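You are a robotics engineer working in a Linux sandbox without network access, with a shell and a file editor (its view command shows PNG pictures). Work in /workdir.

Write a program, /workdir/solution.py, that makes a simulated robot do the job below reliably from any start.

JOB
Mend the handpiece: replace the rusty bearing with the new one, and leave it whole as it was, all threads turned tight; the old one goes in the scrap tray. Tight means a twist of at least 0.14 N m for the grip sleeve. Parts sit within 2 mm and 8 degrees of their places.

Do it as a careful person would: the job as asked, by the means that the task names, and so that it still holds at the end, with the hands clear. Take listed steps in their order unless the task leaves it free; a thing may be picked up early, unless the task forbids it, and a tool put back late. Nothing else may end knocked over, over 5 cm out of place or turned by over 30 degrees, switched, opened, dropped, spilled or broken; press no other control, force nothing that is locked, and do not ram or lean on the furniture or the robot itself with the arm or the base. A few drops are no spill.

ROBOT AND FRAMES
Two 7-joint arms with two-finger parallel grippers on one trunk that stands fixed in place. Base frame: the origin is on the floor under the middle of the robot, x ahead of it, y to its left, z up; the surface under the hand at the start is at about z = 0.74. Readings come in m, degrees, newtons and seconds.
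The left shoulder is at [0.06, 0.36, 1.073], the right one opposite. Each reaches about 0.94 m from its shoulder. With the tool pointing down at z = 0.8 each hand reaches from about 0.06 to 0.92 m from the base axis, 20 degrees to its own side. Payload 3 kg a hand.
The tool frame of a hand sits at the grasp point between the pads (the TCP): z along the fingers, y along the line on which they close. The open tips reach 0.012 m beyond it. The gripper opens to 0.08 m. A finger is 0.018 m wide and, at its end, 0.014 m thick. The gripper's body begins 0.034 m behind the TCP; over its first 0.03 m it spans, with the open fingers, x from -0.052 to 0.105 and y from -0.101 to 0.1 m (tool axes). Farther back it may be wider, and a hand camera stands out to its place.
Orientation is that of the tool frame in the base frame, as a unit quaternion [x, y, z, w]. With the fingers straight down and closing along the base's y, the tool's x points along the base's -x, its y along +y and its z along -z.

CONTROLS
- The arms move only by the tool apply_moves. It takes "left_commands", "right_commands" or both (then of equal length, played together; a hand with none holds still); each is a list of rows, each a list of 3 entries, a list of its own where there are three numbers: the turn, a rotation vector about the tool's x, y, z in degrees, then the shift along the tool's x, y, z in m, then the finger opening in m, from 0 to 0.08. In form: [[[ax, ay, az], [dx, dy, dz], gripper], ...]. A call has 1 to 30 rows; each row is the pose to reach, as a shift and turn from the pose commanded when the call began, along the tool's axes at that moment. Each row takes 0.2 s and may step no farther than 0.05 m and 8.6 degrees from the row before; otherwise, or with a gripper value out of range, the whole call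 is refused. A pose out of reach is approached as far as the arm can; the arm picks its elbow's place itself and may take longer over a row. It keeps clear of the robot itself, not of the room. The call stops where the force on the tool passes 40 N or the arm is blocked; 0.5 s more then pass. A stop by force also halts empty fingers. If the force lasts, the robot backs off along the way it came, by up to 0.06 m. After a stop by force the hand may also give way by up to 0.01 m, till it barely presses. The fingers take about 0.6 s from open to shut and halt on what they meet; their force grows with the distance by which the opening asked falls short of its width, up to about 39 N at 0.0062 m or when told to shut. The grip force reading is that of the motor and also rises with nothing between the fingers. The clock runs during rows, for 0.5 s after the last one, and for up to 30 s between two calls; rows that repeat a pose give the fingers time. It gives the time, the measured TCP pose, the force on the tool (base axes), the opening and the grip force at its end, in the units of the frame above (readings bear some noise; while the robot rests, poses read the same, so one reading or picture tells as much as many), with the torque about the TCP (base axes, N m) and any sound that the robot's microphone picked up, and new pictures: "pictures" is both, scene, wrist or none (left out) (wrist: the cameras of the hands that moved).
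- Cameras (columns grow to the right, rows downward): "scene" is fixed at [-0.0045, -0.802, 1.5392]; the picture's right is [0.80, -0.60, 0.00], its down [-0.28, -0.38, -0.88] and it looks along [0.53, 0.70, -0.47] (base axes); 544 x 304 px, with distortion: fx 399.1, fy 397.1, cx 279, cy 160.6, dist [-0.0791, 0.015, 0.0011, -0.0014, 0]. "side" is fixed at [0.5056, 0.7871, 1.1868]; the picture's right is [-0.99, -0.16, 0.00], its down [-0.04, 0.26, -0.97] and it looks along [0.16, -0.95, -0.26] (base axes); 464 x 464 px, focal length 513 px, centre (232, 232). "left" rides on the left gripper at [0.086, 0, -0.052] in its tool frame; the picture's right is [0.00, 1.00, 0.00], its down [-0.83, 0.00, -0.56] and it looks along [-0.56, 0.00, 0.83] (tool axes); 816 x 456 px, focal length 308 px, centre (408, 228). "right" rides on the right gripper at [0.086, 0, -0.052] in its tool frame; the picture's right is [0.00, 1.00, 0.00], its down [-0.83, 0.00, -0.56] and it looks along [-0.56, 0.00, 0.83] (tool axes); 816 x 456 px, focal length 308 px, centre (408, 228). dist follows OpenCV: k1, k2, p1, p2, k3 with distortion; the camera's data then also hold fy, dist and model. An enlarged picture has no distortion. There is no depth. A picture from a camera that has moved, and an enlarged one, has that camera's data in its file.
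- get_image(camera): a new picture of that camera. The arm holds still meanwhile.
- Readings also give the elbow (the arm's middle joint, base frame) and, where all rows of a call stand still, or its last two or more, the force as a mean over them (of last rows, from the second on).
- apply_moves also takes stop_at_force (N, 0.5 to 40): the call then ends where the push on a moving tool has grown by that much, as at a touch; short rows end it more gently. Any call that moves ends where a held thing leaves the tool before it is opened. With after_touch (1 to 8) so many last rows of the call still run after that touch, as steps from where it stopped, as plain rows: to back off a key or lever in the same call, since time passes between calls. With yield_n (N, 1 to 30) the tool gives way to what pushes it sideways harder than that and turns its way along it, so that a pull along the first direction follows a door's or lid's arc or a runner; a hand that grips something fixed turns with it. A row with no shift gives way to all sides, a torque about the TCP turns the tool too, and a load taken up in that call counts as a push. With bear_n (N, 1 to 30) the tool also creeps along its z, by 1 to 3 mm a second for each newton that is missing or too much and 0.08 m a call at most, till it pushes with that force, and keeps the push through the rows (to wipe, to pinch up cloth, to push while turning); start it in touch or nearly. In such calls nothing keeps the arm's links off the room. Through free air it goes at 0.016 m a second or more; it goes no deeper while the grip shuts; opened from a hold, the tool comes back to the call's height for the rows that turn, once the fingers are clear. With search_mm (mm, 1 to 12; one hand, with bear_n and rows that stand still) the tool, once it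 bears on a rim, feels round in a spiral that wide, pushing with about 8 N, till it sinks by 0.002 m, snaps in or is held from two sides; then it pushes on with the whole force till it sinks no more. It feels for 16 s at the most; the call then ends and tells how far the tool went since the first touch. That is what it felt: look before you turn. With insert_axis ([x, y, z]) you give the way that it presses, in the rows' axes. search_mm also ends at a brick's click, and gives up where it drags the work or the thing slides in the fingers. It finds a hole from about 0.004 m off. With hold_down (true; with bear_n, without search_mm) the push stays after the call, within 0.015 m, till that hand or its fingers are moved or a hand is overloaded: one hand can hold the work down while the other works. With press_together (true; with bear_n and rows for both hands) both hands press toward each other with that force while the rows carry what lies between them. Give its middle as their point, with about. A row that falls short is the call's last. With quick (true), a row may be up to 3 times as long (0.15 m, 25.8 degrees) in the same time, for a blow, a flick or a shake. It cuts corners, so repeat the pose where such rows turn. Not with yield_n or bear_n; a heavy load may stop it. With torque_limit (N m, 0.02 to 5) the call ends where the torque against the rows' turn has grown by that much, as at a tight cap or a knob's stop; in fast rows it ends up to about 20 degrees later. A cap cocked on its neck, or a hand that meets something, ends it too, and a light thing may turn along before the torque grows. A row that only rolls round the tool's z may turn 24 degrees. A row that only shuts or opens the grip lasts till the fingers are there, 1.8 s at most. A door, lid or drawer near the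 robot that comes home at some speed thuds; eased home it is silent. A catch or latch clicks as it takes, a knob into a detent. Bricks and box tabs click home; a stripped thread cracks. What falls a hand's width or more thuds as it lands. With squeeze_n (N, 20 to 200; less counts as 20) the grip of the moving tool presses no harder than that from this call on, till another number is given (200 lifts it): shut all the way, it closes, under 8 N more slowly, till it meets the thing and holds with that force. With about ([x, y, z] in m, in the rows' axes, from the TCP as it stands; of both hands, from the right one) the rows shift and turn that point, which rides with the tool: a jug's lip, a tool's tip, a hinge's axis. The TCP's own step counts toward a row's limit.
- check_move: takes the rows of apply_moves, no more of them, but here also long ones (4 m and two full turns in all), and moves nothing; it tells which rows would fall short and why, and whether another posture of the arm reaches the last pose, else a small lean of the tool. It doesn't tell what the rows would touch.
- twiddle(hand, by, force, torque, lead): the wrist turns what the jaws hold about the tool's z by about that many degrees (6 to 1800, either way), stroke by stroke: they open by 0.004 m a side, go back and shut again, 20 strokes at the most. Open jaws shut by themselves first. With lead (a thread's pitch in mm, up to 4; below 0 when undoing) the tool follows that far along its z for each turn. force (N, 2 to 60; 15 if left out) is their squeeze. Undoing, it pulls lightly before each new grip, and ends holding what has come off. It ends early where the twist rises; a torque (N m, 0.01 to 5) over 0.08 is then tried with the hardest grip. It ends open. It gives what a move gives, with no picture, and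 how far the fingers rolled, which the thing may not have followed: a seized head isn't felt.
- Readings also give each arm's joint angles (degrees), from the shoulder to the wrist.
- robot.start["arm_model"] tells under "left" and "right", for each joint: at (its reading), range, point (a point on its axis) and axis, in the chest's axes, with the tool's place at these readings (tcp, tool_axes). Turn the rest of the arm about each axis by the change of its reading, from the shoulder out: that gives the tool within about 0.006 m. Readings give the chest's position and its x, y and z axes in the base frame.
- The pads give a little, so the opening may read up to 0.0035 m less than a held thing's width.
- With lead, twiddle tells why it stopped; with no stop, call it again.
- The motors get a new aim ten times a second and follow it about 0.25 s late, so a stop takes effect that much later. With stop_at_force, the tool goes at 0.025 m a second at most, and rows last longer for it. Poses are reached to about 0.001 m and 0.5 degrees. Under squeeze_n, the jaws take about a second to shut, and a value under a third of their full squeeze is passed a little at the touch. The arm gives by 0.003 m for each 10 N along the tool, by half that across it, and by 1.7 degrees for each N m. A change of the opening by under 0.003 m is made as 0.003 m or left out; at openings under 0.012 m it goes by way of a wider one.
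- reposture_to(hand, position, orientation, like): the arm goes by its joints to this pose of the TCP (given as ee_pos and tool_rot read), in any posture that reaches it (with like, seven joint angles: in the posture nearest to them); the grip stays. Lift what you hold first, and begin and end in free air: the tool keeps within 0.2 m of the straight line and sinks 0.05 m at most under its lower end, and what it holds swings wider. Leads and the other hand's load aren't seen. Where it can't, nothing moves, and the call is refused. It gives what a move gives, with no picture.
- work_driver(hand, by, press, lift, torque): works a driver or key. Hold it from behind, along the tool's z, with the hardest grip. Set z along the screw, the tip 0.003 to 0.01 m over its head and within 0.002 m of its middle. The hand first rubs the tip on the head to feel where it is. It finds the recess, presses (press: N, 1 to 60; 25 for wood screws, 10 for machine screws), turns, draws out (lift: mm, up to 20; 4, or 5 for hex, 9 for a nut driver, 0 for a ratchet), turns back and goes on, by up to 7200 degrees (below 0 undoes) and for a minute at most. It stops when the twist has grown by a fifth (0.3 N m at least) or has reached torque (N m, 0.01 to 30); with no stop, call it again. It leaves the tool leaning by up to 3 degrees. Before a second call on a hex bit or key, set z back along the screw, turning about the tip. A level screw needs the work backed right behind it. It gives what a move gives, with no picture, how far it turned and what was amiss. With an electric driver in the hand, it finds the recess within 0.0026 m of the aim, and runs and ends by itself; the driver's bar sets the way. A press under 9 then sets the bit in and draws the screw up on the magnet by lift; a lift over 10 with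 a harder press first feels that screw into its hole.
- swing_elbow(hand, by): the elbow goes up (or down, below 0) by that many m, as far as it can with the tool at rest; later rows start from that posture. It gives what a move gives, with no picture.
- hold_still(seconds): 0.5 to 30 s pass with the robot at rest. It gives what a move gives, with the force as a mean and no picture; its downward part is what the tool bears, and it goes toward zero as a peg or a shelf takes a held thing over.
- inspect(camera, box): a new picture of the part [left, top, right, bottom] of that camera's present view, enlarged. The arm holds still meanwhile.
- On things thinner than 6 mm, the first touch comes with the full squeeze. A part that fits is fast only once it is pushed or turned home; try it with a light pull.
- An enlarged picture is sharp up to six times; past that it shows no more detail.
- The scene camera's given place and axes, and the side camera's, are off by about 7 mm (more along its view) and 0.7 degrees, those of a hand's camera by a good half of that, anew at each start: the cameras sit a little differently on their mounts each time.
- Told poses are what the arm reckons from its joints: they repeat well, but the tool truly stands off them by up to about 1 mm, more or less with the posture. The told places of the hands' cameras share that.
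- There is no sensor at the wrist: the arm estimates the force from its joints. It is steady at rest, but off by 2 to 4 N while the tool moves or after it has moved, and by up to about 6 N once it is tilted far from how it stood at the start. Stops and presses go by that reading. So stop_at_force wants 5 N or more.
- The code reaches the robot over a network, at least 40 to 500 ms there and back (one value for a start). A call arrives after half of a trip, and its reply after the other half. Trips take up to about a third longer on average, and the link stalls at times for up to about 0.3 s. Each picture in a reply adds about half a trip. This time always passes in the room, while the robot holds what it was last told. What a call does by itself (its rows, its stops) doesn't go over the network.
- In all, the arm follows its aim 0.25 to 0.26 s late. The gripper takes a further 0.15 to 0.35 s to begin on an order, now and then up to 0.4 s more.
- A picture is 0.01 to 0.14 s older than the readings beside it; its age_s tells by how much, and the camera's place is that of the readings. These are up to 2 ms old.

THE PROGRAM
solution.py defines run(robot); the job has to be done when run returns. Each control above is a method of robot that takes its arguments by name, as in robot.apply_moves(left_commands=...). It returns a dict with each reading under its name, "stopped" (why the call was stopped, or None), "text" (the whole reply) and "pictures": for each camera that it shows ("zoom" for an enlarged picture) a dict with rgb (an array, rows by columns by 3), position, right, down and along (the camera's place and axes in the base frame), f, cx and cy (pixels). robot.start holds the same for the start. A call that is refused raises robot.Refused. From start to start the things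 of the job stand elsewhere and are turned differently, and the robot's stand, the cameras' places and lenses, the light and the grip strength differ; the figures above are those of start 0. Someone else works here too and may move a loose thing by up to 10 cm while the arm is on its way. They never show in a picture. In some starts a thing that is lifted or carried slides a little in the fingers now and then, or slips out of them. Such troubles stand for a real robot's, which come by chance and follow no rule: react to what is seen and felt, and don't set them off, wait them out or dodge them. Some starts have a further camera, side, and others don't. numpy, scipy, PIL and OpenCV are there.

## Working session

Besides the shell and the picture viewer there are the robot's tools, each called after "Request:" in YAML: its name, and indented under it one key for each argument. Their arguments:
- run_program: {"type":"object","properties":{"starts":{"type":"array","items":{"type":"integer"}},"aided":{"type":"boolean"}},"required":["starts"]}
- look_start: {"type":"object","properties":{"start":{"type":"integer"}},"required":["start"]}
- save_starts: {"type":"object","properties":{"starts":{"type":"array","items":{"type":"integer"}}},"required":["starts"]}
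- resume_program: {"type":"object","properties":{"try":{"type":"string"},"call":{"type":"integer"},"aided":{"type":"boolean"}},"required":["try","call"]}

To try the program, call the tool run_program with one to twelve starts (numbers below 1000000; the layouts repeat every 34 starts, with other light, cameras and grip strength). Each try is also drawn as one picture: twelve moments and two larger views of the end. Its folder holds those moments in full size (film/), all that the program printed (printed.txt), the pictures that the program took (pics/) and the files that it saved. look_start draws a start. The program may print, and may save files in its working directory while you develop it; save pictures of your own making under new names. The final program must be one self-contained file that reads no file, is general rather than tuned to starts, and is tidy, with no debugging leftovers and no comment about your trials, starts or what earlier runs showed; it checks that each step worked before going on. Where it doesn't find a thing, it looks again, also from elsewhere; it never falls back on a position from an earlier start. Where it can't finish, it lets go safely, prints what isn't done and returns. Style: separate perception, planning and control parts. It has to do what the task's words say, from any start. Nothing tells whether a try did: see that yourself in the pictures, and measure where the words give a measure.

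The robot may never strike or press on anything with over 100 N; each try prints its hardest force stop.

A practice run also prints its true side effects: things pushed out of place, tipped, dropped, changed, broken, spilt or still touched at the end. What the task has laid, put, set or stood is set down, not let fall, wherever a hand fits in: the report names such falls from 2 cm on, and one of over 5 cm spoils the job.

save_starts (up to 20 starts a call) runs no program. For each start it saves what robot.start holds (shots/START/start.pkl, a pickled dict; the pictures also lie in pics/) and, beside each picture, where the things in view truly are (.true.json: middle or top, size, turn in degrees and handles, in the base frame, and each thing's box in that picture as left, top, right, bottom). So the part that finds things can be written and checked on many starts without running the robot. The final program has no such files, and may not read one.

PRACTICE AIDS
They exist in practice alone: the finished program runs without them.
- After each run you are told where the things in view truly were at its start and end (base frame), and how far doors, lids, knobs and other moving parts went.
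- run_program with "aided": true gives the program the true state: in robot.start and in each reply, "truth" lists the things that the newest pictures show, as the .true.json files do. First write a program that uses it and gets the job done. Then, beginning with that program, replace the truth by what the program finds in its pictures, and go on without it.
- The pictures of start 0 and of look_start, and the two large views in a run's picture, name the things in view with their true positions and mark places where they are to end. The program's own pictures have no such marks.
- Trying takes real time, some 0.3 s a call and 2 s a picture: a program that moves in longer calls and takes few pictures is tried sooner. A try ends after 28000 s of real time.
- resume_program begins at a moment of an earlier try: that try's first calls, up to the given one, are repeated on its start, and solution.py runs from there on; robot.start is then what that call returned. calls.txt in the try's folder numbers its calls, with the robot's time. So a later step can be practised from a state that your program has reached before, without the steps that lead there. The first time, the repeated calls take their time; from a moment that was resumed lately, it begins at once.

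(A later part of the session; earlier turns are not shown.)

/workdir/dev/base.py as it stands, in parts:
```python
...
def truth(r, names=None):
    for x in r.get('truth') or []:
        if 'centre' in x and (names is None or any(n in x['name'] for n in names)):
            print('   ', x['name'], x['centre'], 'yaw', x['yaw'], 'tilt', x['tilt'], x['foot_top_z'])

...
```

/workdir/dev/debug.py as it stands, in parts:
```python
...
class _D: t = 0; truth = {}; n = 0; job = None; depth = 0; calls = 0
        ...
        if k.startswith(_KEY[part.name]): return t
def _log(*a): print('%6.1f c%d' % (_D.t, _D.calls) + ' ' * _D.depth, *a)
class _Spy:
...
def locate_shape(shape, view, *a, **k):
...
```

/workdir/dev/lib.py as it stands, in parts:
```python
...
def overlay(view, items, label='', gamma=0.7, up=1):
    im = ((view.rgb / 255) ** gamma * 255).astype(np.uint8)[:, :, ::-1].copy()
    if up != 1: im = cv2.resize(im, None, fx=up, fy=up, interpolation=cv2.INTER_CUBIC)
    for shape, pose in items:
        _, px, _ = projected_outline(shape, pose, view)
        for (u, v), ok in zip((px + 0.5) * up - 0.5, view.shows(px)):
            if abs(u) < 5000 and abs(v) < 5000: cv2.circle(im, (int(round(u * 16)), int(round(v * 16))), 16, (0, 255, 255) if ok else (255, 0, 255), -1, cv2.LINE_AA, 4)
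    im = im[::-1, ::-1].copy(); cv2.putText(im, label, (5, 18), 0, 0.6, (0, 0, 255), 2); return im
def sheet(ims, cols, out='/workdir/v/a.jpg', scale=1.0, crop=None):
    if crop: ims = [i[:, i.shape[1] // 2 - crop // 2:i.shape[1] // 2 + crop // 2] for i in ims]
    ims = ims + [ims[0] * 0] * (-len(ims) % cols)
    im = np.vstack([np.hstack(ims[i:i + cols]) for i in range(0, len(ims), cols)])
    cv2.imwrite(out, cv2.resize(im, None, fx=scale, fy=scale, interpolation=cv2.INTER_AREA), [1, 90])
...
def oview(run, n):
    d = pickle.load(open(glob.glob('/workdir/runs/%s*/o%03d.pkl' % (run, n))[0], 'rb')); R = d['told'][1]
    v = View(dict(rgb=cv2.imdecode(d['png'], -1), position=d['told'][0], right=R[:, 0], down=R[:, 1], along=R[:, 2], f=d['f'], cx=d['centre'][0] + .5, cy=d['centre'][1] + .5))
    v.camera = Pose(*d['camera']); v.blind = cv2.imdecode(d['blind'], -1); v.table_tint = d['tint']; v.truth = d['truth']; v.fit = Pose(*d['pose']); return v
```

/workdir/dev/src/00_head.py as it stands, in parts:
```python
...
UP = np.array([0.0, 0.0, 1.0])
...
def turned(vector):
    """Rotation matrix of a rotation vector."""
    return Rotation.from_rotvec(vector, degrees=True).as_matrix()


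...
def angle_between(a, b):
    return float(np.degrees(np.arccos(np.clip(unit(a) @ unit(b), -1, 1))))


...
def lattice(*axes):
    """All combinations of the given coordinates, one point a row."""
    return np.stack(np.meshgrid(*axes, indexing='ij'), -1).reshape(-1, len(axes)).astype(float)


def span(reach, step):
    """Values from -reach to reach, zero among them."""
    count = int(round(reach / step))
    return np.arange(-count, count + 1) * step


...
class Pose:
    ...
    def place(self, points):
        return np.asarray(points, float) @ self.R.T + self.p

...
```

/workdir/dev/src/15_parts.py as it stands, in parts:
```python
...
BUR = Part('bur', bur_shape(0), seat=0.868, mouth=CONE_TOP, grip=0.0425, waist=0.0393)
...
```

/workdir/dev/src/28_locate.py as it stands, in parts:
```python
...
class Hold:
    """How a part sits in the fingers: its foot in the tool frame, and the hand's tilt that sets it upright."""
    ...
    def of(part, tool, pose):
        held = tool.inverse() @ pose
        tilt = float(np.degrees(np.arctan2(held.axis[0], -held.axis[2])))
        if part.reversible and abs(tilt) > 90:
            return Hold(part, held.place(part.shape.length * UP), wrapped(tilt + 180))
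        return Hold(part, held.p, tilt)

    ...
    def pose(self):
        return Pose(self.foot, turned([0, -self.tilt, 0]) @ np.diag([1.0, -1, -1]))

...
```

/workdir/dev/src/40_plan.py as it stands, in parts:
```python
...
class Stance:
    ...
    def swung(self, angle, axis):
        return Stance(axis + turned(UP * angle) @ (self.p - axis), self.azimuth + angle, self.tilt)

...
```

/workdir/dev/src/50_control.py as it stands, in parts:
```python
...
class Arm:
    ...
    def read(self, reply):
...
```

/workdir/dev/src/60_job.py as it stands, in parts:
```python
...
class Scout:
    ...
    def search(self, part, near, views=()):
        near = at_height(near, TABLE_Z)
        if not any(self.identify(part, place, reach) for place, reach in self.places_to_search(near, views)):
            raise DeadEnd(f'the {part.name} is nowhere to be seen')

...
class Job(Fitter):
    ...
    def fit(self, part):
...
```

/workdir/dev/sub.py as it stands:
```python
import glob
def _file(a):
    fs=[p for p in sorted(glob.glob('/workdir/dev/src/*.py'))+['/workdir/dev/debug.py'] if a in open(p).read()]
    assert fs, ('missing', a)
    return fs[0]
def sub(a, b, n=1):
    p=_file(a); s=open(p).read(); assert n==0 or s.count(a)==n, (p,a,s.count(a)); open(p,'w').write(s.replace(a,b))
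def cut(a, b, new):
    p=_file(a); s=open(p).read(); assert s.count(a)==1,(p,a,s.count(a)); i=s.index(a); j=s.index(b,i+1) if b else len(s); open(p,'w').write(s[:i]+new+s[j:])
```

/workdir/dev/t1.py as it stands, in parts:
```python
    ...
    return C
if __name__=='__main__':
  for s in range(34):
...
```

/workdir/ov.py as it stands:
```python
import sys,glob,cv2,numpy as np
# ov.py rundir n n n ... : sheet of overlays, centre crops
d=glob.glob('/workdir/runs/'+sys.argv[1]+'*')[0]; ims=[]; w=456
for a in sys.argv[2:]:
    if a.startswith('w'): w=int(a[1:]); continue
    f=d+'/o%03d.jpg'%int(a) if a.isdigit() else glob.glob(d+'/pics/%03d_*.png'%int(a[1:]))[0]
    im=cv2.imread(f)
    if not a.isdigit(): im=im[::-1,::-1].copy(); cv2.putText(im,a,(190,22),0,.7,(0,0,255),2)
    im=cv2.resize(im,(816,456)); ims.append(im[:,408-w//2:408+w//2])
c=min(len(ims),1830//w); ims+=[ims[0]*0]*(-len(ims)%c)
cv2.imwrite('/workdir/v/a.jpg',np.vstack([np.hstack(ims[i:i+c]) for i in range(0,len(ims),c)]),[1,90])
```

Request:
run_program:
  starts: [1,16,22,0]
  aided: true

```text
start 1: the program ran to its end; ended at 1353 s after 785 calls; force stops 0; side effects: none; picture: runs/034_start1/film.png
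truly, at the start (base frame, m): bearing middle [0.572, -0.107, 0.743], turned 26.0 degrees; grip sleeve middle [0.66, -0.07, 0.842], turned 90.0 degrees; nose cone middle [0.66, -0.07, 0.877], turned 90.0 degrees; grinding bur middle [0.66, -0.07, 0.892], turned 90.0 degrees; scrap tray top [0.667, 0.11, 0.744], turned -142.0 degrees; scrap tray middle [0.667, 0.11, 0.751], turned -142.0 degrees; bur block middle [0.58, -0.27, 0.75], turned 90.0 degrees
truly, at the end (base frame, m): bearing middle [0.66, -0.07, 0.829], turned 39.0 degrees; grip sleeve middle [0.66, -0.07, 0.842], turned -88.0 degrees; nose cone middle [0.66, -0.07, 0.877], turned 92.0 degrees; grinding bur middle [0.616, -0.086, 0.747], turned 153.0 degrees; rusty bearing middle [0.667, 0.109, 0.747], turned 48.0 degrees; scrap tray top [0.667, 0.11, 0.744], turned -142.0 degrees
p bur
1285.4 c736     choose_grasp bur None
1285.4 c736   TROUBLE in pick_up : the bur cannot be got at
1285.4 c736 > recover bur
1285.4 c736  > release 
1286.5 c737  > find bur
1290.3 c740      fit o116 bur sup 0.21 seen 1.00 at [ 0.6609 -0.0706  0.8665] lean 0.3 err [ 44.9  15.5 143.9] tilt 101
1293.7 c743      fit o117 bur sup 0.20 seen 1.00 at [ 0.6603 -0.0703  0.889 ] lean 0.5 err [ 44.5  15.5 166.4] tilt 101
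1298.2 c746      fit o118 bur sup 0.19 seen 1.00 at [ 0.6604 -0.0705  0.8668] lean 0.1 err [ 44.5  15.5 144.2] tilt 101
1302.6 c750      fit o119 bur sup 0.25 seen 1.00 at [ 0.5782 -0.2728  0.745 ] lean 0.9 err [ -38.2 -186.7   22.4] tilt 101
1302.6 c750   > search bur
1307.7 c753       strays o120 ['[ 0.606 -0.095] 15x8']
1310.5 c756        fit o121 bur sup 0.64 seen 1.00 at [ 0.637  -0.0698  0.7431] lean 90.2 err [ 2.6  0.3 -4. ] tilt 101
1310.5 c756        stands_out 0.92
1317.1 c759        fit o122 bur sup 0.45 seen 1.00 at [ 0.6341 -0.0696  0.743 ] lean 90.0 err [-0.2  0.3 -4. ] tilt 101
1317.1 c759      identify bur True at [ 0.6064 -0.0951  0.74  ]
1317.1 c759 > fit bur
1317.1 c759  > pick_up bur
1317.1 c759     choose_grasp bur None
1317.1 c759   TROUBLE in pick_up : the bur cannot be got at
1317.1 c759 > recover bur
1317.1 c759  > release 
1318.2 c760  > find bur
1322.0 c763      fit o123 bur sup 0.20 seen 1.00 at [ 0.6614 -0.0706  0.8659] lean 0.5 err [ 45.3  15.6 143.3] tilt 101
1325.5 c766      fit o124 bur sup 0.21 seen 1.00 at [ 0.6602 -0.0704  0.8912] lean 0.6 err [ 44.5  15.5 168.6] tilt 101
1329.9 c769      fit o125 bur sup 0.15 seen 1.00 at [ 0.6605 -0.07    0.8747] lean 0.2 err [ 44.5  15.9 152.1] tilt 101
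1333.8 c773      fit o126 bur sup 0.26 seen 1.00 at [ 0.5762 -0.2669  0.745 ] lean 0.8 err [ -39.9 -180.6   22.4] tilt 101
1333.8 c773   > search bur
1337.8 c776       strays o127 ['[ 0.606 -0.096] 13x6']
1340.7 c779        fit o128 bur sup 0.67 seen 1.00 at [ 0.6359 -0.071   0.7432] lean 90.4 err [ 1.5 -1.  -4. ] tilt 101
1340.7 c779        stands_out 0.90
1346.6 c782        fit o129 bur sup 0.45 seen 1.00 at [ 0.6346 -0.0698  0.7433] lean 90.6 err [ 0.   0.4 -4. ] tilt 101
1346.6 c782      identify bur True at [ 0.606  -0.0962  0.74  ]
1346.6 c782 > fit bur
1346.6 c782  > pick_up bur
1346.6 c782     choose_grasp bur None
1346.6 c782   TROUBLE in pick_up : the bur cannot be got at
Gave up: the bur cannot be got at.
Not done: fit the bur; see that the rusty bearing is in the scrap tray.
1346.6 c782 > release 
1353.3 c785 END

start 16: the program ran to its end; ended at 1037 s after 543 calls; force stops 0; side effects: none; picture: runs/034_start16/film.png
truly, at the start (base frame, m): bearing middle [0.802, 0.06, 0.743], turned 31.0 degrees; grip sleeve middle [0.69, 0.07, 0.842], turned -90.0 degrees; nose cone middle [0.69, 0.07, 0.877], turned -90.0 degrees; grinding bur middle [0.69, 0.07, 0.892], turned -90.0 degrees; scrap tray top [0.727, -0.107, 0.744], turned -97.0 degrees; scrap tray middle [0.727, -0.107, 0.751], turned -97.0 degrees
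truly, at the end (base frame, m): bearing middle [0.69, 0.07, 0.829], turned -159.0 degrees; grip sleeve middle [0.69, 0.07, 0.842], turned -93.0 degrees; nose cone middle [0.69, 0.07, 0.877], turned -129.0 degrees; grinding bur middle [0.69, 0.07, 0.892], turned -87.0 degrees; rusty bearing middle [0.727, -0.107, 0.747], turned 83.0 degrees; scrap tray top [0.727, -0.107, 0.744], turned -97.0 degrees
021 0.1149 0.7643] lean 0.0 err [ 1.1 -0.1 -0.2] tilt 0
 931.2 c457     check_hold  foot [-0.  -0.  14.1] tilt 0.1 w 0.0221
 934.1 c459      fit o064 nose cone sup 0.94 seen 0.75 at [0.691  0.0698 0.9325] lean 0.4 err [ 1.  -0.3  0. ] tilt 0
 934.1 c459    check_hold  foot [-0.  -0.1 14. ] tilt 0.1 w 0.0221
 934.1 c459  > enter nose cone
 945.6 c469     feel_down  True to 0.8830 p [0.6901 0.0698 0.8832] lag -0.6 w 0.0221
 945.6 c469    enter nose cone True
 945.6 c469  > drive nose cone
 956.0 c479      ! ['heard: snap']
 956.0 c479     feel_down  True to 0.8720 p [0.6906 0.0695 0.8762] lag 12.4 w 0.0220
 960.9 c483      fit o065 nose cone sup 0.93 seen 1.00 at [0.6907 0.0697 0.8626] lean 0.3 err [ 0.8 -0.3 -0.9] tilt 0
 960.9 c483    is_home nose cone False off -1.0
 967.3 c487    grip nose cone left p [0.69   0.0697 0.8757] lag -0.2 w 0.0221 q7 5 tilt 0
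 967.3 c487  > drive nose cone
 976.5 c496     feel_down  True to 0.8720 p [0.6914 0.0688 0.8709] lag 13.0 w 0.0220
 982.0 c500      fit o066 nose cone sup 0.93 seen 1.00 at [0.6903 0.0701 0.8628] lean 0.3 err [ 0.4  0.1 -0.7] tilt 0
 982.0 c500    is_home nose cone True off -0.8
 982.0 c500 > fit bur
 982.0 c500  > pick_up bur
 982.0 c501     choose_grasp bur az 168 tilt 0 p [0.7718 0.2704 0.7875]
 991.5 c507      fit o067 bur sup 0.75 seen 1.00 at [0.7704 0.2707 0.745 ] lean 1.9 err [0.2 0.6 0.4] tilt 3
 995.2 c509     grip bur left p [0.7717 0.2705 0.788 ] lag 0.4 w 0.0049 q7 -3 tilt 0
 997.1 c511       fit o068 bur sup 0.86 seen 0.73 at [0.7705 0.2709 0.7693] lean 1.7 err [ 0.2 -0.3 -0.3] tilt 3
 997.1 c511     check_hold  foot [ 1.4 -0.1 43.1] tilt -1.7 w 0.0049
1000.5 c513      fit o069 bur sup 0.74 seen 0.72 at [0.6909 0.0698 0.9162] lean 0.0 err [-0.1 -0.2 -0.4] tilt 1
1000.5 c513    check_hold  foot [ 1.3 -0.1 43.2] tilt -1.6 w 0.0049
1000.5 c513  > enter bur
1014.0 c525     feel_down  True to 0.9202 p [0.6903 0.0697 0.9196] lag 0.4 w 0.0049
1014.0 c525    enter bur True
1014.0 c525  > drive bur
1021.4 c532      ! ['heard: snap']
1021.4 c532     feel_down  True to 0.9062 p [0.6898 0.0698 0.911 ] lag 5.8 w 0.0049
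1025.6 c536      fit o070 bur sup 0.74 seen 1.00 at [0.6907 0.0699 0.8675] lean 0.7 err [ 0.4 -0.3 -0.1] tilt 0
1025.6 c536    is_home bur True off -0.2
1025.6 c536 > check_scrapped rusty bearing
1029.1 c540     fit o071 rusty bearing sup 0.84 seen 1.00 at [ 0.7272 -0.1066  0.744 ] lean 0.0 err [0.2 0.4 0.5] tilt 0
1029.1 c540  > scrap rusty bearing
1029.1 c540 > release 
1037.0 c543 END

start 22: the program ran to its end; ended at 1132 s after 559 calls; force stops 0; side effects: none; picture: runs/034_start22/film.png
truly, at the start (base frame, m): bearing middle [0.833, 0.068, 0.743], turned -171.0 degrees; grip sleeve middle [0.79, 0.17, 0.842], turned -90.0 degrees; nose cone middle [0.79, 0.17, 0.877], turned -90.0 degrees; grinding bur middle [0.79, 0.17, 0.892], turned -90.0 degrees; scrap tray top [0.753, -0.056, 0.744], turned -88.0 degrees
truly, at the end (base frame, m): bearing middle [0.79, 0.17, 0.829], turned -49.0 degrees; grip sleeve middle [0.79, 0.17, 0.842], turned -83.0 degrees; nose cone middle [0.79, 0.17, 0.877], turned -87.0 degrees; grinding bur middle [0.79, 0.17, 0.892], turned -96.0 degrees; rusty bearing middle [0.76, -0.048, 0.747], turned 146.0 degrees; scrap tray top [0.753, -0.056, 0.744], turned -88.0 degrees
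sup 0.89 seen 0.72 at [0.5936 0.1621 0.7643] lean 0.2 err [ 0.6 -0.9 -0.2] tilt 0
1004.3 c463     check_hold  foot [-0.  0. 14.] tilt 0.1 w 0.0217
1008.1 c465      fit o071 nose cone sup 0.84 seen 0.72 at [0.7908 0.1698 0.9331] lean 0.2 err [ 0.8 -0.2  0.6] tilt 0
1008.1 c465    check_hold  foot [ 0.  0. 14.] tilt 0.0 w 0.0217
1008.1 c465  > enter nose cone
1021.8 c476     feel_down  True to 0.8830 p [0.7911 0.1691 0.8815] lag -0.2 w 0.0217
1021.8 c476    enter nose cone True
1021.8 c476  > drive nose cone
1032.0 c485      ! ['heard: snap']
1032.0 c485     feel_down  True to 0.8720 p [0.791  0.1691 0.8769] lag 13.2 w 0.0217
1037.2 c489      fit o072 nose cone sup 0.95 seen 1.00 at [0.7902 0.1692 0.8641] lean 0.1 err [ 0.2 -0.8  0.6] tilt 0
1037.2 c489    is_home nose cone True off 0.8
1037.2 c489 > fit bur
1037.2 c489  > pick_up bur
1037.2 c490     choose_grasp bur az 46 tilt 8 p [0.8694 0.3686 0.7875]
1048.5 c496      fit o073 bur sup 0.70 seen 1.00 at [0.8698 0.3681 0.745 ] lean 1.0 err [ 0.5 -0.7  0.4] tilt 4
1060.6 c504     grip bur left p [0.8698 0.3684 0.7876] lag 0.1 w 0.0053 q7 -126 tilt 8
1062.5 c506       fit o074 bur sup 0.86 seen 0.75 at [0.8692 0.3683 0.7708] lean 0.5 err [ 0.3 -0.8  1.2] tilt 4
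1062.5 c506     check_hold  foot [-5.7 -0.4 41.5] tilt 7.8 w 0.0053
1068.4 c509      fit o075 bur sup 0.75 seen 0.75 at [0.791  0.1689 0.9173] lean 0.7 err [ 0.2 -0.9  0.7] tilt 4
1068.4 c509    check_hold  foot [-5.6 -0.4 41.3] tilt 7.9 w 0.0053
1068.4 c509  > enter bur
1083.2 c521     feel_down  True to 0.9187 p [0.7904 0.1693 0.9174] lag -0.2 w 0.0053
1083.2 c521    enter bur True
1083.2 c521  > drive bur
1095.7 c532     feel_down  False to 0.9047 p [0.7914 0.169  0.9096] lag 14.0 w 0.0049
1101.8 c537      fit o076 bur sup 0.73 seen 1.00 at [0.7907 0.1694 0.8687] lean 0.4 err [ 0.6 -0.8 -0.9] tilt 0
1101.8 c537    is_home bur False off 1.1
1107.8 c542    grip bur left p [0.7906 0.1691 0.9118] lag 0.2 w 0.0053 q7 -4 tilt 8
1107.8 c542  > drive bur
1113.5 c547      ! ['heard: snap']
1113.5 c547     feel_down  True to 0.9055 p [0.7919 0.1688 0.9104] lag 8.8 w 0.0053
1119.5 c552      fit o077 bur sup 0.82 seen 1.00 at [0.7907 0.1694 0.8679] lean 0.4 err [ 0.6 -0.8  0.3] tilt 0
1119.5 c552    is_home bur True off 0.2
1119.5 c552 > check_scrapped rusty bearing
1123.8 c556     fit o078 rusty bearing sup 0.83 seen 1.00 at [ 0.7611 -0.0487  0.744 ] lean 0.0 err [ 1.1 -0.7  0.5] tilt 0
1123.8 c556  > scrap rusty bearing
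1123.8 c556 > release 
1132.3 c559 END

start 0: the program ran to its end; ended at 1102 s after 555 calls; force stops 0; side effects: none; picture: runs/034_start0/film.png
truly, at the start (base frame, m): bearing middle [0.598, -0.032, 0.743], turned -76.0 degrees; grip sleeve middle [0.69, 0.07, 0.842], turned -90.0 degrees; nose cone middle [0.69, 0.07, 0.877], turned -90.0 degrees; grinding bur middle [0.69, 0.07, 0.892], turned -90.0 degrees; scrap tray top [0.715, -0.128, 0.744], turned 78.0 degrees; scrap tray middle [0.715, -0.128, 0.751], turned 78.0 degrees
truly, at the end (base frame, m): bearing middle [0.69, 0.07, 0.829], turned -72.0 degrees; grip sleeve middle [0.69, 0.07, 0.842], turned -93.0 degrees; nose cone middle [0.69, 0.07, 0.877], turned -92.0 degrees; grinding bur middle [0.69, 0.07, 0.892], turned -71.0 degrees; rusty bearing middle [0.704, -0.125, 0.747], turned -80.0 degrees; scrap tray top [0.715, -0.128, 0.744], turned 78.0 degrees
ick_up nose cone
 985.8 c468     choose_grasp nose cone az 88 tilt 0 p [0.6898 0.1626 0.754 ]
 995.9 c474      fit o065 nose cone sup 0.93 seen 1.00 at [0.6893 0.1627 0.74  ] lean 0.0 err [0.3 0.7 0.5] tilt 0
 999.6 c476     grip nose cone left p [0.6896 0.1627 0.7542] lag 0.1 w 0.0216 q7 -64 tilt 0
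1001.0 c478       fit o066 nose cone sup 0.95 seen 0.71 at [0.6898 0.1629 0.765 ] lean 0.3 err [-0.2 -0.   0.5] tilt 0
1001.0 c478     check_hold  foot [-0.   0.  13.9] tilt 0.1 w 0.0216
1005.5 c480      fit o067 nose cone sup 0.97 seen 0.71 at [0.6904 0.0693 0.9329] lean 0.3 err [-0.6  0.3  0.4] tilt 1
1005.5 c480    check_hold  foot [-0.   0.  13.9] tilt 0.1 w 0.0216
1005.5 c480  > enter nose cone
1026.5 c497     feel_down  True to 0.8829 p [0.6901 0.0697 0.8819] lag -0.0 w 0.0216
1026.5 c497    enter nose cone True
1026.5 c497  > drive nose cone
1035.2 c505      ! ['heard: snap']
1035.2 c505     feel_down  True to 0.8719 p [0.6895 0.07   0.8771] lag 11.2 w 0.0215
1040.2 c509      fit o068 nose cone sup 0.94 seen 1.00 at [0.69   0.0697 0.8628] lean 0.3 err [ 0.1 -0.3 -0.7] tilt 0
1040.2 c509    is_home nose cone True off -0.8
1040.2 c509 > fit bur
1040.2 c509  > pick_up bur
1040.2 c510     choose_grasp bur az 168 tilt 0 p [0.7694 0.2694 0.7875]
1049.2 c516      fit o069 bur sup 0.83 seen 1.00 at [0.7684 0.2702 0.745 ] lean 1.8 err [-0.9 -0.2  0.4] tilt 1
1053.3 c518     grip bur left p [0.7696 0.2696 0.7873] lag -0.1 w 0.0050 q7 -3 tilt 0
1055.2 c520       fit o070 bur sup 0.78 seen 0.73 at [0.7686 0.2699 0.7692] lean 1.8 err [-0.7 -0.3 -0.4] tilt 1
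1055.2 c520     check_hold  foot [ 1.3 -0.  42.8] tilt -1.8 w 0.0050
1058.9 c522      fit o071 bur sup 0.78 seen 0.73 at [0.6907 0.0693 0.9165] lean 0.1 err [-0.3  0.2 -0.1] tilt 0
1058.9 c522    check_hold  foot [ 1.2 -0.  43. ] tilt -1.7 w 0.0050
1058.9 c522  > enter bur
1076.0 c536     feel_down  True to 0.9200 p [0.6899 0.0697 0.9188] lag -0.1 w 0.0050
1076.0 c536    enter bur True
1076.0 c536  > drive bur
1084.8 c544      ! ['heard: snap']
1084.8 c544     feel_down  True to 0.9060 p [0.6905 0.0691 0.9107] lag 7.8 w 0.0050
1089.5 c548      fit o072 bur sup 0.75 seen 1.00 at [0.6897 0.0704 0.8677] lean 0.7 err [-0.3  0.1  0.1] tilt 0
1089.5 c548    is_home bur True off -0.2
1089.5 c548 > check_scrapped rusty bearing
1093.3 c552     fit o073 rusty bearing sup 0.81 seen 1.00 at [ 0.7039 -0.1236  0.744 ] lean 0.0 err [-0.1  1.4  0.5] tilt 0
1093.3 c552  > scrap rusty bearing
1093.3 c552 > release 
1101.8 c555 END
```

```bash
cd /workdir/dev; python3 - <<'EOF'
from sub import *
sub("def _log(*a): print('%6.1f c%d' % (_D.t, _D.calls) + ' ' * _D.depth, *a)", """_D.file = open('log.txt', 'w'); _D.said = 0
def _log(*a):
    print('%6.1f c%d' % (_D.t, _D.calls) + ' ' * _D.depth, *a, file=_D.file, flush=True)
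    if str(a[0]).startswith('TROUBLE') and _D.said < 4: _D.said += 1; print('c%d' % _D.calls, ' '.join(map(str, a[1:]))[:110])""")
EOF
cd ..; for r in 0 16 22; do echo == $r; grep -n "TROUBLE\|is_home.*False\|thud\|strays" runs/034_start$r/printed.txt | cut -c1-170; done; echo == 1; grep -n "TROUBLE" runs/034_start1/printed.txt | head -3 | cut -c1-200; sed -n '/> fit bur/,$p' runs/034_start1/printed.txt | head -60 | cut -c1-170
```

```text
== 0
10:  38.4 c24      strays o006 ['[ 0.601 -0.032] 17x14']
127: 587.6 c268   TROUBLE in drive : the left hand cannot get to [0.69  0.07  0.895]
131: 591.6 c271   TROUBLE in find : the left hand cannot get to [0.69  0.07  0.909]
137: 594.6 c274    is_home new bearing False off 13.7
189: 809.0 c392   TROUBLE in drive : the left hand cannot get to [0.69  0.07  0.895]
193: 813.1 c395   TROUBLE in find : the left hand cannot get to [0.69  0.07  0.908]
216: 965.0 c460    is_home grip sleeve False off -1.1
== 16
10:  37.2 c24      strays o006 ['[0.802 0.059] 20x18', '[ 0.793 -0.093] 18x5']
125: 561.2 c262    is_home new bearing False off 11.5
128: 571.1 c268    TROUBLE in wring : a call for the left arm was refused: row 13 steps farther than a row can; nothing moved
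134: 581.7 c274    is_home new bearing False off 11.3
221: 960.9 c483    is_home nose cone False off -1.0
== 22
10:  40.1 c24      strays o006 ['[0.836 0.067] 20x18', '[ 0.816 -0.101] 39x5']
116: 533.6 c246      strays o041 ['[ 0.805 -0.042] 44x11']
130: 620.8 c274    is_home new bearing False off 10.7
204: 973.4 c440      strays o063 ['[0.599 0.159] 24x9']
207: 975.7 c443   TROUBLE in pick_up : the nose cone is not where it was seen
212: 980.6 c446       strays o065 ['[0.597 0.161] 24x14']
250:1101.8 c537    is_home bur False off 1.1
== 1
257:1105.0 c608   TROUBLE in drive : the bur is not seen on the spindle
275:1163.2 c644   TROUBLE in pick_up : the bur cannot be got at
292:1193.2 c667   TROUBLE in pick_up : the bur cannot be got at
 981.5 c494 > fit bur
 981.5 c494  > pick_up bur
 981.5 c495     choose_grasp bur az 185 tilt 0 p [ 0.5816 -0.2693  0.7875]
 989.8 c501      fit o069 bur sup 0.69 seen 1.00 at [ 0.582  -0.2694  0.745 ] lean 1.1 err [ 0.6 -0.4  0.4] tilt 5
 993.4 c503     grip bur right p [ 0.5814 -0.2691  0.7874] lag -0.1 w 0.0051 q7 5 tilt 0
 995.2 c505       fit o070 bur sup 0.87 seen 0.73 at [ 0.582  -0.2691  0.7705] lean 1.0 err [ 1.6  0.1 -0.1] tilt 4
 995.2 c505     check_hold  foot [-0.8 -0.5 42.4] tilt 1.1 w 0.0051
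 998.6 c507      fit o071 bur sup 0.86 seen 0.73 at [ 0.6603 -0.0695  0.9177] lean 0.8 err [ 1.  -0.3  0.1] tilt 5
 998.6 c507    check_hold  foot [-0.8 -0.4 42.1] tilt 1.2 w 0.0051
 998.6 c507  > enter bur
1012.7 c519     feel_down  False to 0.9191 p [ 0.6617 -0.0696  0.932 ] lag 4.0 w 0.0051
1013.9 c521       fit o072 bur sup 0.85 seen 0.74 at [ 0.661  -0.0692  0.897 ] lean 0.1 err [ 1.  -0.2 -0.6] tilt 6
1013.9 c521     check_hold  foot [-0.8 -0.1 42.6] tilt 1.3 w 0.0051
1020.3 c527     feel_down  False to 0.9196 p [ 0.6608 -0.0698  0.9321] lag 3.5 w 0.0051
1021.5 c529       fit o073 bur sup 0.86 seen 0.74 at [ 0.6607 -0.0693  0.8984] lean 0.2 err [ 1.7  0.6 -0.2] tilt 6
1021.5 c529     check_hold  foot [-0.9 -0.1 41.9] tilt 1.4 w 0.0051
1035.2 c541     feel_down  False to 0.9189 p [ 0.66   -0.0701  0.9321] lag 4.2 w 0.0051
1036.3 c543       fit o074 bur sup 0.86 seen 0.74 at [ 0.6598 -0.0698  0.8972] lean 0.4 err [ 0.9  0.3 -0.4] tilt 6
1036.3 c543     check_hold  foot [-0.8 -0.1 43.1] tilt 1.2 w 0.0051
1043.8 c550     feel_down  False to 0.9201 p [ 0.6623 -0.0691  0.9319] lag 4.8 w 0.0051
1045.0 c552       fit o075 bur sup 0.85 seen 0.73 at [ 0.6612 -0.0693  0.8957] lean 0.6 err [ 1.3  0.8 -2.9] tilt 7
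1045.0 c552     check_hold  foot [-0.7 -0.  45.2] tilt 1.0 w 0.0051
1053.5 c560     feel_down  False to 0.9222 p [ 0.6614 -0.0711  0.932 ] lag 4.8 w 0.0051
1054.8 c562       fit o076 bur sup 0.86 seen 0.73 at [ 0.6605 -0.071   0.898 ] lean 0.3 err [ 1.6  0.  -3.6] tilt 7
1054.8 c562     check_hold  foot [-0.6 -0.  45.3] tilt 0.8 w 0.0051
1065.7 c572     feel_down  False to 0.9223 p [ 0.6605 -0.0691  0.9321] lag 4.8 w 0.0051
1067.2 c574       fit o077 bur sup 0.86 seen 0.74 at [ 0.6598 -0.0688  0.8979] lean 0.5 err [ 2.   0.3 -3.7] tilt 8
1067.2 c574     check_hold  foot [-0.5  0.  45.3] tilt 0.6 w 0.0051
1086.0 c591     feel_down  True to 0.9223 p [ 0.6589 -0.0711  0.9218] lag 0.5 w 0.0051
1086.0 c591    enter bur True
1086.0 c591  > drive bur
1093.0 c598     feel_down  True to 0.9083 p [ 0.658  -0.0719  0.9074] lag 0.1 w 0.0051
1095.5 c600     ! ['heard: thud']
1097.1 c602      fit o078 bur sup 0.18 seen 1.00 at [ 0.6609 -0.0702  0.8662] lean 0.5 err [ 44.9  15.5 143.6] tilt 101
1100.6 c605      fit o079 bur sup 0.17 seen 1.00 at [ 0.6604 -0.0701  0.8782] lean 0.1 err [ 44.5  15.9 155.6] tilt 101
1105.0 c608      fit o080 bur sup 0.24 seen 1.00 at [ 0.6604 -0.0705  0.8666] lean 0.3 err [ 44.5  15.6 144. ] tilt 101
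1105.0 c608   TROUBLE in drive : the bur is not seen on the spindle
1105.0 c608 > recover bur
1105.0 c608  > release 
1106.1 c609  > find bur
1109.3 c612      fit o081 bur sup 0.20 seen 1.00 at [ 0.6612 -0.0703  0.866 ] lean 0.3 err [ 45.3  15.5 143.4] tilt 101
1112.7 c615      fit o082 bur sup 0.21 seen 1.00 at [ 0.6609 -0.0701  0.8912] lean 0.0 err [ 44.9  15.9 168.6] tilt 101
1117.1 c618      fit o083 bur sup 0.22 seen 1.00 at [ 0.6613 -0.0698  0.8651] lean 0.3 err [ 45.3  16.3 142.5] tilt 101
1121.0 c622      fit o084 bur sup 0.25 seen 1.00 at [ 0.5749 -0.267   0.745 ] lean 0.3 err [ -41.  -181.1   22.4] tilt 101
1121.0 c622   > search bur
1127.6 c625    > look_around 
1150.5 c638       strays o085 ['[ 0.607 -0.097] 11x10']
1157.6 c641        fit o086 bur sup 0.66 seen 1.00 at [ 0.6355 -0.0705  0.7432] lean 90.4 err [ 1.2 -0.7 -4. ] tilt 101
1157.6 c641        stands_out 0.91
1163.2 c644        fit o087 bur sup 0.49 seen 1.00 at [ 0.634  -0.0694  0.743 ] lean 90.1 err [-0.1  0.2 -4. ] tilt 101
1163.2 c644      identify bur True at [ 0.6069 -0.097   0.74  ]
1163.2 c644 > fit bur
1163.2 c644  > pick_up bur
1163.2 c644     choose_grasp bur None
1163.2 c644   TROUBLE in pick_up : the bur cannot be got at
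1163.2 c644 > recover bur
1163.2 c644  > release 
1164.3 c645  > find bur
1168.1 c648      fit o088 bur sup 0.22 seen 1.00 at [ 0.6612 -0.0705  0.8661] lean 0.2 err [ 45.3  15.5 143.5] tilt 101
1171.5 c651      fit o089 bur sup 0.19 seen 1.00 at [ 0.6608 -0.07    0.8911] lean 0.2 err [ 44.9  15.9 168.5] tilt 101
```

```bash
cd /workdir; python3 ov.py 034_start1 w360 69 70 71 72 74 75 77 86 87 121; sed -n 118,137p runs/034_start0/printed.txt | cut -c1-170; sed -n 124,134p runs/034_start16/printed.txt | cut -c1-170
```

```text
 520.9 c251       fit o044 rusty bearing sup 0.90 seen 0.71 at [ 0.598  -0.0324  0.7648] lean 0.4 err [-0.  -0.4 -0.7] tilt 0
 520.9 c251     check_hold  foot [ 0.  -0.  13.3] tilt -0.5 w 0.0148
 524.2 c253      fit o045 rusty bearing sup 0.93 seen 0.71 at [0.6899 0.0702 0.9335] lean 0.5 err [-0.1  0.2  0. ] tilt 0
 524.2 c253    check_hold  foot [ 0.  -0.  13.3] tilt -0.6 w 0.0148
 524.2 c253  > enter new bearing
 545.6 c258     wring  p [0.6902 0.0694 0.8886] lag 2.3 w 0.0148
 545.6 c258    enter new bearing True
 545.6 c258  > drive new bearing
 581.7 c264     wring  p [0.6903 0.0697 0.8533] lag 4.8 w 0.0148
 587.6 c268   TROUBLE in drive : the left hand cannot get to [0.69  0.07  0.895]
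 587.6 c268 > recover new bearing
 587.6 c268  > release 
 589.0 c269  > find new bearing
 591.6 c271   TROUBLE in find : the left hand cannot get to [0.69  0.07  0.909]
 591.6 c271 > recover new bearing
 591.6 c271  > release 
 592.9 c272  > find new bearing
 594.6 c274      fit o046 rusty bearing sup 0.81 seen 1.00 at [0.6904 0.0697 0.8396] lean 0.5 err [ 0.5 -0.3 -0.9] tilt 0
 594.6 c274 > fit new bearing
 594.6 c274    is_home new bearing False off 13.7
 561.2 c262      fit o043 rusty bearing sup 0.77 seen 1.00 at [0.6903 0.0701 0.8379] lean 1.2 err [0.4 0.1 0.4] tilt 1
 561.2 c262    is_home new bearing False off 11.5
 571.1 c267    grip new bearing left p [0.6904 0.07   0.8504] lag -0.1 w 0.0160 q7 49 tilt 34
 571.1 c267  > drive new bearing
 571.1 c268    TROUBLE in wring : a call for the left arm was refused: row 13 steps farther than a row can; nothing moved
 571.1 c268 > recover new bearing
 571.1 c268  > release 
 575.9 c271  > find new bearing
 581.7 c274      fit o044 rusty bearing sup 0.77 seen 1.00 at [0.6908 0.0697 0.8377] lean 1.0 err [ 0.8 -0.3  0.2] tilt 1
 581.7 c274 > fit new bearing
 581.7 c274    is_home new bearing False off 11.3[ WARN:0@0.025] global loadsave.cpp:275 findDecoder imread_('/workdir/runs/034_start16/o072.jpg'): can't open/read file: check file path/integrity
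Traceback (most recent call last):
  File "/workdir/ov.py", line 9, in <module>
    im=cv2.resize(im,(816,456)); ims.append(im[:,408-w//2:408+w//2])
cv2.error: OpenCV(4.12.0) /io/opencv/modules/imgproc/src/resize.cpp:4208: error: (-215:Assertion failed) !ssize.empty() in function 'resize'
```

```bash
cd /workdir; sed -i "s|d=glob.glob('/workdir/runs/'+sys.argv\[1\]+'\*')\[0\]|d=sorted(glob.glob('/workdir/runs/'+sys.argv[1]+'*'))[0]|" ov.py; sed -i "s|glob.glob('/workdir/runs/%s\*/o%03d.pkl' % (run, n))\[0\]|'/workdir/runs/%s/o%03d.pkl' % (run, n)|" dev/lib.py; python3 ov.py 034_start1 w360 69 70 71 72 74 75 77 86 87 121
```

```text
(no output)
```

View /workdir/v/a.jpg

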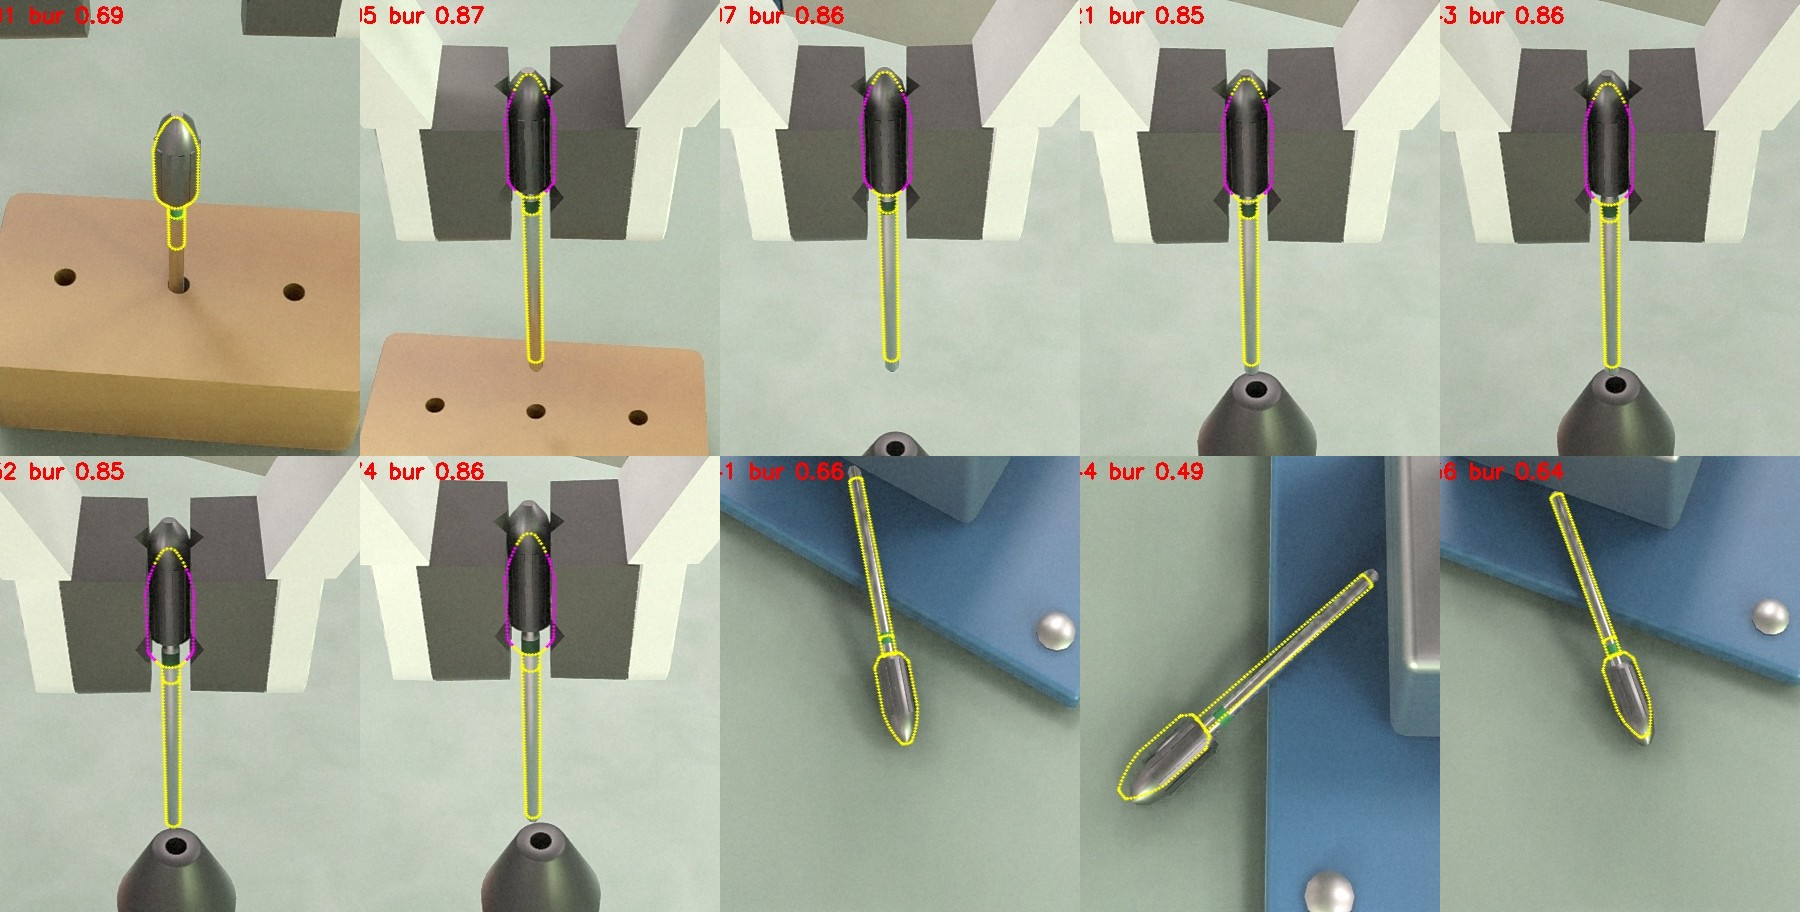

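```bash
cd /workdir/dev; cat > t7.py <<'EOF'
from lib import *
import re,sys,time
def items(runs):
    for run in runs:
        f='/workdir/runs/%s/log.txt'%run
        L=open(f if os.path.exists(f) else '/workdir/runs/%s/printed.txt'%run).read().split('\n')
        for a,b in zip(L,L[1:]):
            m=re.search(r'fit o(\d+) bur',a)
            if m and 'check_hold' in b: yield run,int(m[1])
def fine(view, expected, shape):
    tool=view.tool; pose=tool@expected.pose
    frame = np.column_stack([np.cross(tool.R[:, 1], pose.axis), tool.R[:, 1], pose.axis])
    guesses=[pose.swung(turned(tool.R[:,1]*t),tool.p) for t in span(9,1)]
    offsets=lattice([0],span(.0006,.0003),span(.0024,.0003))@frame.T
    return locate_shape(shape,view,guesses,offsets,.0003,[.0002,.0003,.001],[1,1,0],frame,8)
if __name__=='__main__':
  ims=[]
  for run,n in items([os.path.basename(d) for d in sorted(glob.glob('/workdir/runs/03[34]_*'))]):
    v=oview(run,n); t=v.truth['grinding bur']; h0=Hold.of(BUR,v.tool,v.fit); t0=time.time()
    grip=h0.foot+h0.pose.axis*.0425; grip[2]=0
    h=replace(h0,foot=grip-h0.pose.axis*.0425)
    f=fine(v,h,BUR.shape); h1=Hold.of(BUR,v.tool,f.pose)
    e=lambda p:((p.place(BUR.shape.middle)-t['centre'])@v.tool.R*1e3).round(1)
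    print(run,n,'true',t['tilt'],'old %.1f'%angle_between(v.fit.axis,UP),e(v.fit),'new %.1f sup %.2f'%(angle_between(f.pose.axis,UP),f.support),e(f.pose),'hold %.1f'%h1.tilt,(h1.foot*1e3).round(1),'%.1fs'%(time.time()-t0))
    ims.append(overlay(v,[(BUR.shape,f.pose)],'%d'%n))
  sheet(ims[::3][:12],12,crop=150)
EOF
python3 t7.py
```

```text
033_start0 11 true 1 old 0.1 [-0.6  0.1  0.5] new 0.1 sup 0.82 [-0.7  0.1  0.5] hold 0.1 [-0.1 -0.1 43.3] 0.2s
033_start0 12 true 1 old 0.2 [-0.3 -0.3  0.8] new 0.6 sup 0.86 [-0.6 -0.3  1.1] hold 0.8 [-0.7 -0.1 45. ] 0.2s
033_start1 13 true 1 old 0.6 [-0.9 -0.8  0.7] new 1.9 sup 0.92 [-1.6 -0.7  0.9] hold 1.9 [-1.4 -0.5 43.6] 0.2s
033_start1 14 true 1 old 0.6 [-0.8  0.2  0.6] new 2.0 sup 0.91 [-1.4  0.2  0.8] hold 1.8 [-1.4 -0.4 43.6] 0.2s
033_start16 29 true 1 old 0.2 [-0.8  0.3  0.4] new 0.3 sup 0.81 [-0.8  0.3  0.4] hold 0.5 [-0.2 -0.1 42.8] 0.2s
033_start16 30 true 1 old 0.3 [-0.8  0.1  0.3] new 5.2 sup 0.83 [-2.4  0.1  0.7] hold 5.5 [-3.9 -0.2 43.1] 0.2s
033_start22 30 true 0 old 0.1 [-1.7 -0.4 -0.1] new 1.1 sup 0.67 [-2.2 -0.4  0.2] hold 9.2 [-7.   0.1 43.2] 0.2s
033_start22 31 true 0 old 1.2 [-1.3  0.8  0.3] new 1.3 sup 0.87 [-1.5  0.8  0.4] hold 9.3 [-6.7  0.1 42.9] 0.2s
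034_start0 11 true 1 old 0.4 [-0.4 -0.1  0.2] new 0.5 sup 0.80 [-0.5 -0.1  0.2] hold 0.4 [-0.2 -0.1 43.4] 0.2s
034_start0 12 true 1 old 0.1 [-0.6 -0.1  0.3] new 0.1 sup 0.86 [-0.6 -0.1  0.3] hold 0.3 [-0.2 -0.  44.4] 0.2s
034_start0 70 true 1 old 1.8 [ 0.6 -0.4  0.4] new 4.2 sup 0.82 [-1.3 -0.5  0.8] hold 4.2 [-3.1 -0.2 43.2] 0.2s
034_start0 71 true 0 old 0.1 [0.4 0.1 0.1] new 0.1 sup 0.78 [0.4 0.1 0.1] hold -1.6 [ 1.2 -0.  43. ] 0.2s
034_start1 11 true 1 old 0.8 [-1.1 -0.1 -0. ] new 1.1 sup 0.91 [-1.1 -0.1 -0. ] hold 1.0 [-0.4 -0.5 42.9] 0.2s
034_start1 12 true 1 old 0.7 [-1.2  0.1  0.5] new 0.7 sup 0.92 [-1.3  0.1  0.5] hold 1.2 [-0.5 -0.4 42.9] 0.2s
034_start1 70 true 4 old 1.0 [-1.6 -0.   0.1] new 6.8 sup 0.83 [-3.5  0.   1.2] hold 7.1 [-5.2 -0.4 43.3] 0.2s
034_start1 71 true 5 old 0.8 [-0.8 -0.7 -0.1] new 3.5 sup 0.91 [ 0.5 -0.7 -0.6] hold -2.7 [ 2.1 -0.5 41.5] 0.2s
034_start1 72 true 6 old 0.1 [-0.8 -0.6  0.6] new 4.9 sup 0.92 [ 0.8 -0.7 -0.5] hold -3.6 [ 2.8 -0.2 41.4] 0.2s
034_start1 73 true 6 old 0.2 [-1.8 -0.2  0.2] new 3.9 sup 0.93 [-0.5 -0.2 -0.2] hold -2.6 [ 2.1 -0.2 41.5] 0.2s
034_start1 74 true 6 old 0.4 [-1.  -0.1  0.4] new 4.3 sup 0.91 [ 0.3 -0.1 -1.2] hold -2.7 [ 2.2 -0.1 41.5] 0.2s
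034_start1 75 true 7 old 0.6 [-1.6  0.2  2.9] new 5.5 sup 0.92 [-0.1  0.1 -0.8] hold -4.0 [ 3.  -0.1 41.5] 0.2s
034_start1 76 true 7 old 0.3 [-1.5 -0.6  3.5] new 5.3 sup 0.92 [ 0.1 -0.7 -0.2] hold -4.2 [ 3.1 -0.1 41.5] 0.2s
034_start1 77 true 8 old 0.5 [-2.  -0.6  3.7] new 5.6 sup 0.91 [-0.4 -0.6 -0.1] hold -4.5 [ 3.2 -0.1 41.5] 0.2s
034_start16 11 true 0 old 0.3 [-0.4  0.5  0.7] new 0.8 sup 0.81 [-0.7  0.5  0.8] hold 1.0 [-0.7 -0.1 42.7] 0.2s
034_start16 12 true 0 old 0.4 [-0.3 -0.2  0.6] new 0.8 sup 0.81 [-0.7 -0.2  0.7] hold 0.9 [-0.7 -0.2 42.8] 0.2s
034_start16 68 true 3 old 1.7 [-0.2 -0.2  0.3] new 1.6 sup 0.86 [-0.2 -0.2  0.3] hold -1.6 [ 1.3 -0.1 43.1] 0.2s
034_start16 69 true 1 old 0.0 [-0.  -0.2  0.4] new 0.0 sup 0.73 [ 0.  -0.2  0.4] hold -1.5 [ 1.3 -0.1 43.1] 0.2s
034_start22 11 true 1 old 0.7 [-1.3 -0.3 -0.1] new 4.7 sup 0.78 [-2.6 -0.4  0.2] hold 12.7 [-9.2 -0.1 42.1] 0.2s
034_start22 12 true 1 old 0.3 [-0.7  0.5  0.4] new 0.4 sup 0.87 [-0.7  0.5  0.4] hold 8.9 [-6.3  0.  42.2] 0.2s
034_start22 74 true 4 old 0.5 [-0.2  0.8 -1.3] new 0.6 sup 0.88 [-0.1  0.8 -1.3] hold 7.8 [-5.6 -0.4 41.4] 0.2s
034_start22 75 true 4 old 0.7 [-0.4 -0.7 -0.7] new 2.4 sup 0.79 [ 0.4 -0.7 -0.7] hold 5.7 [-4.  -0.3 41.4] 0.2s
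```

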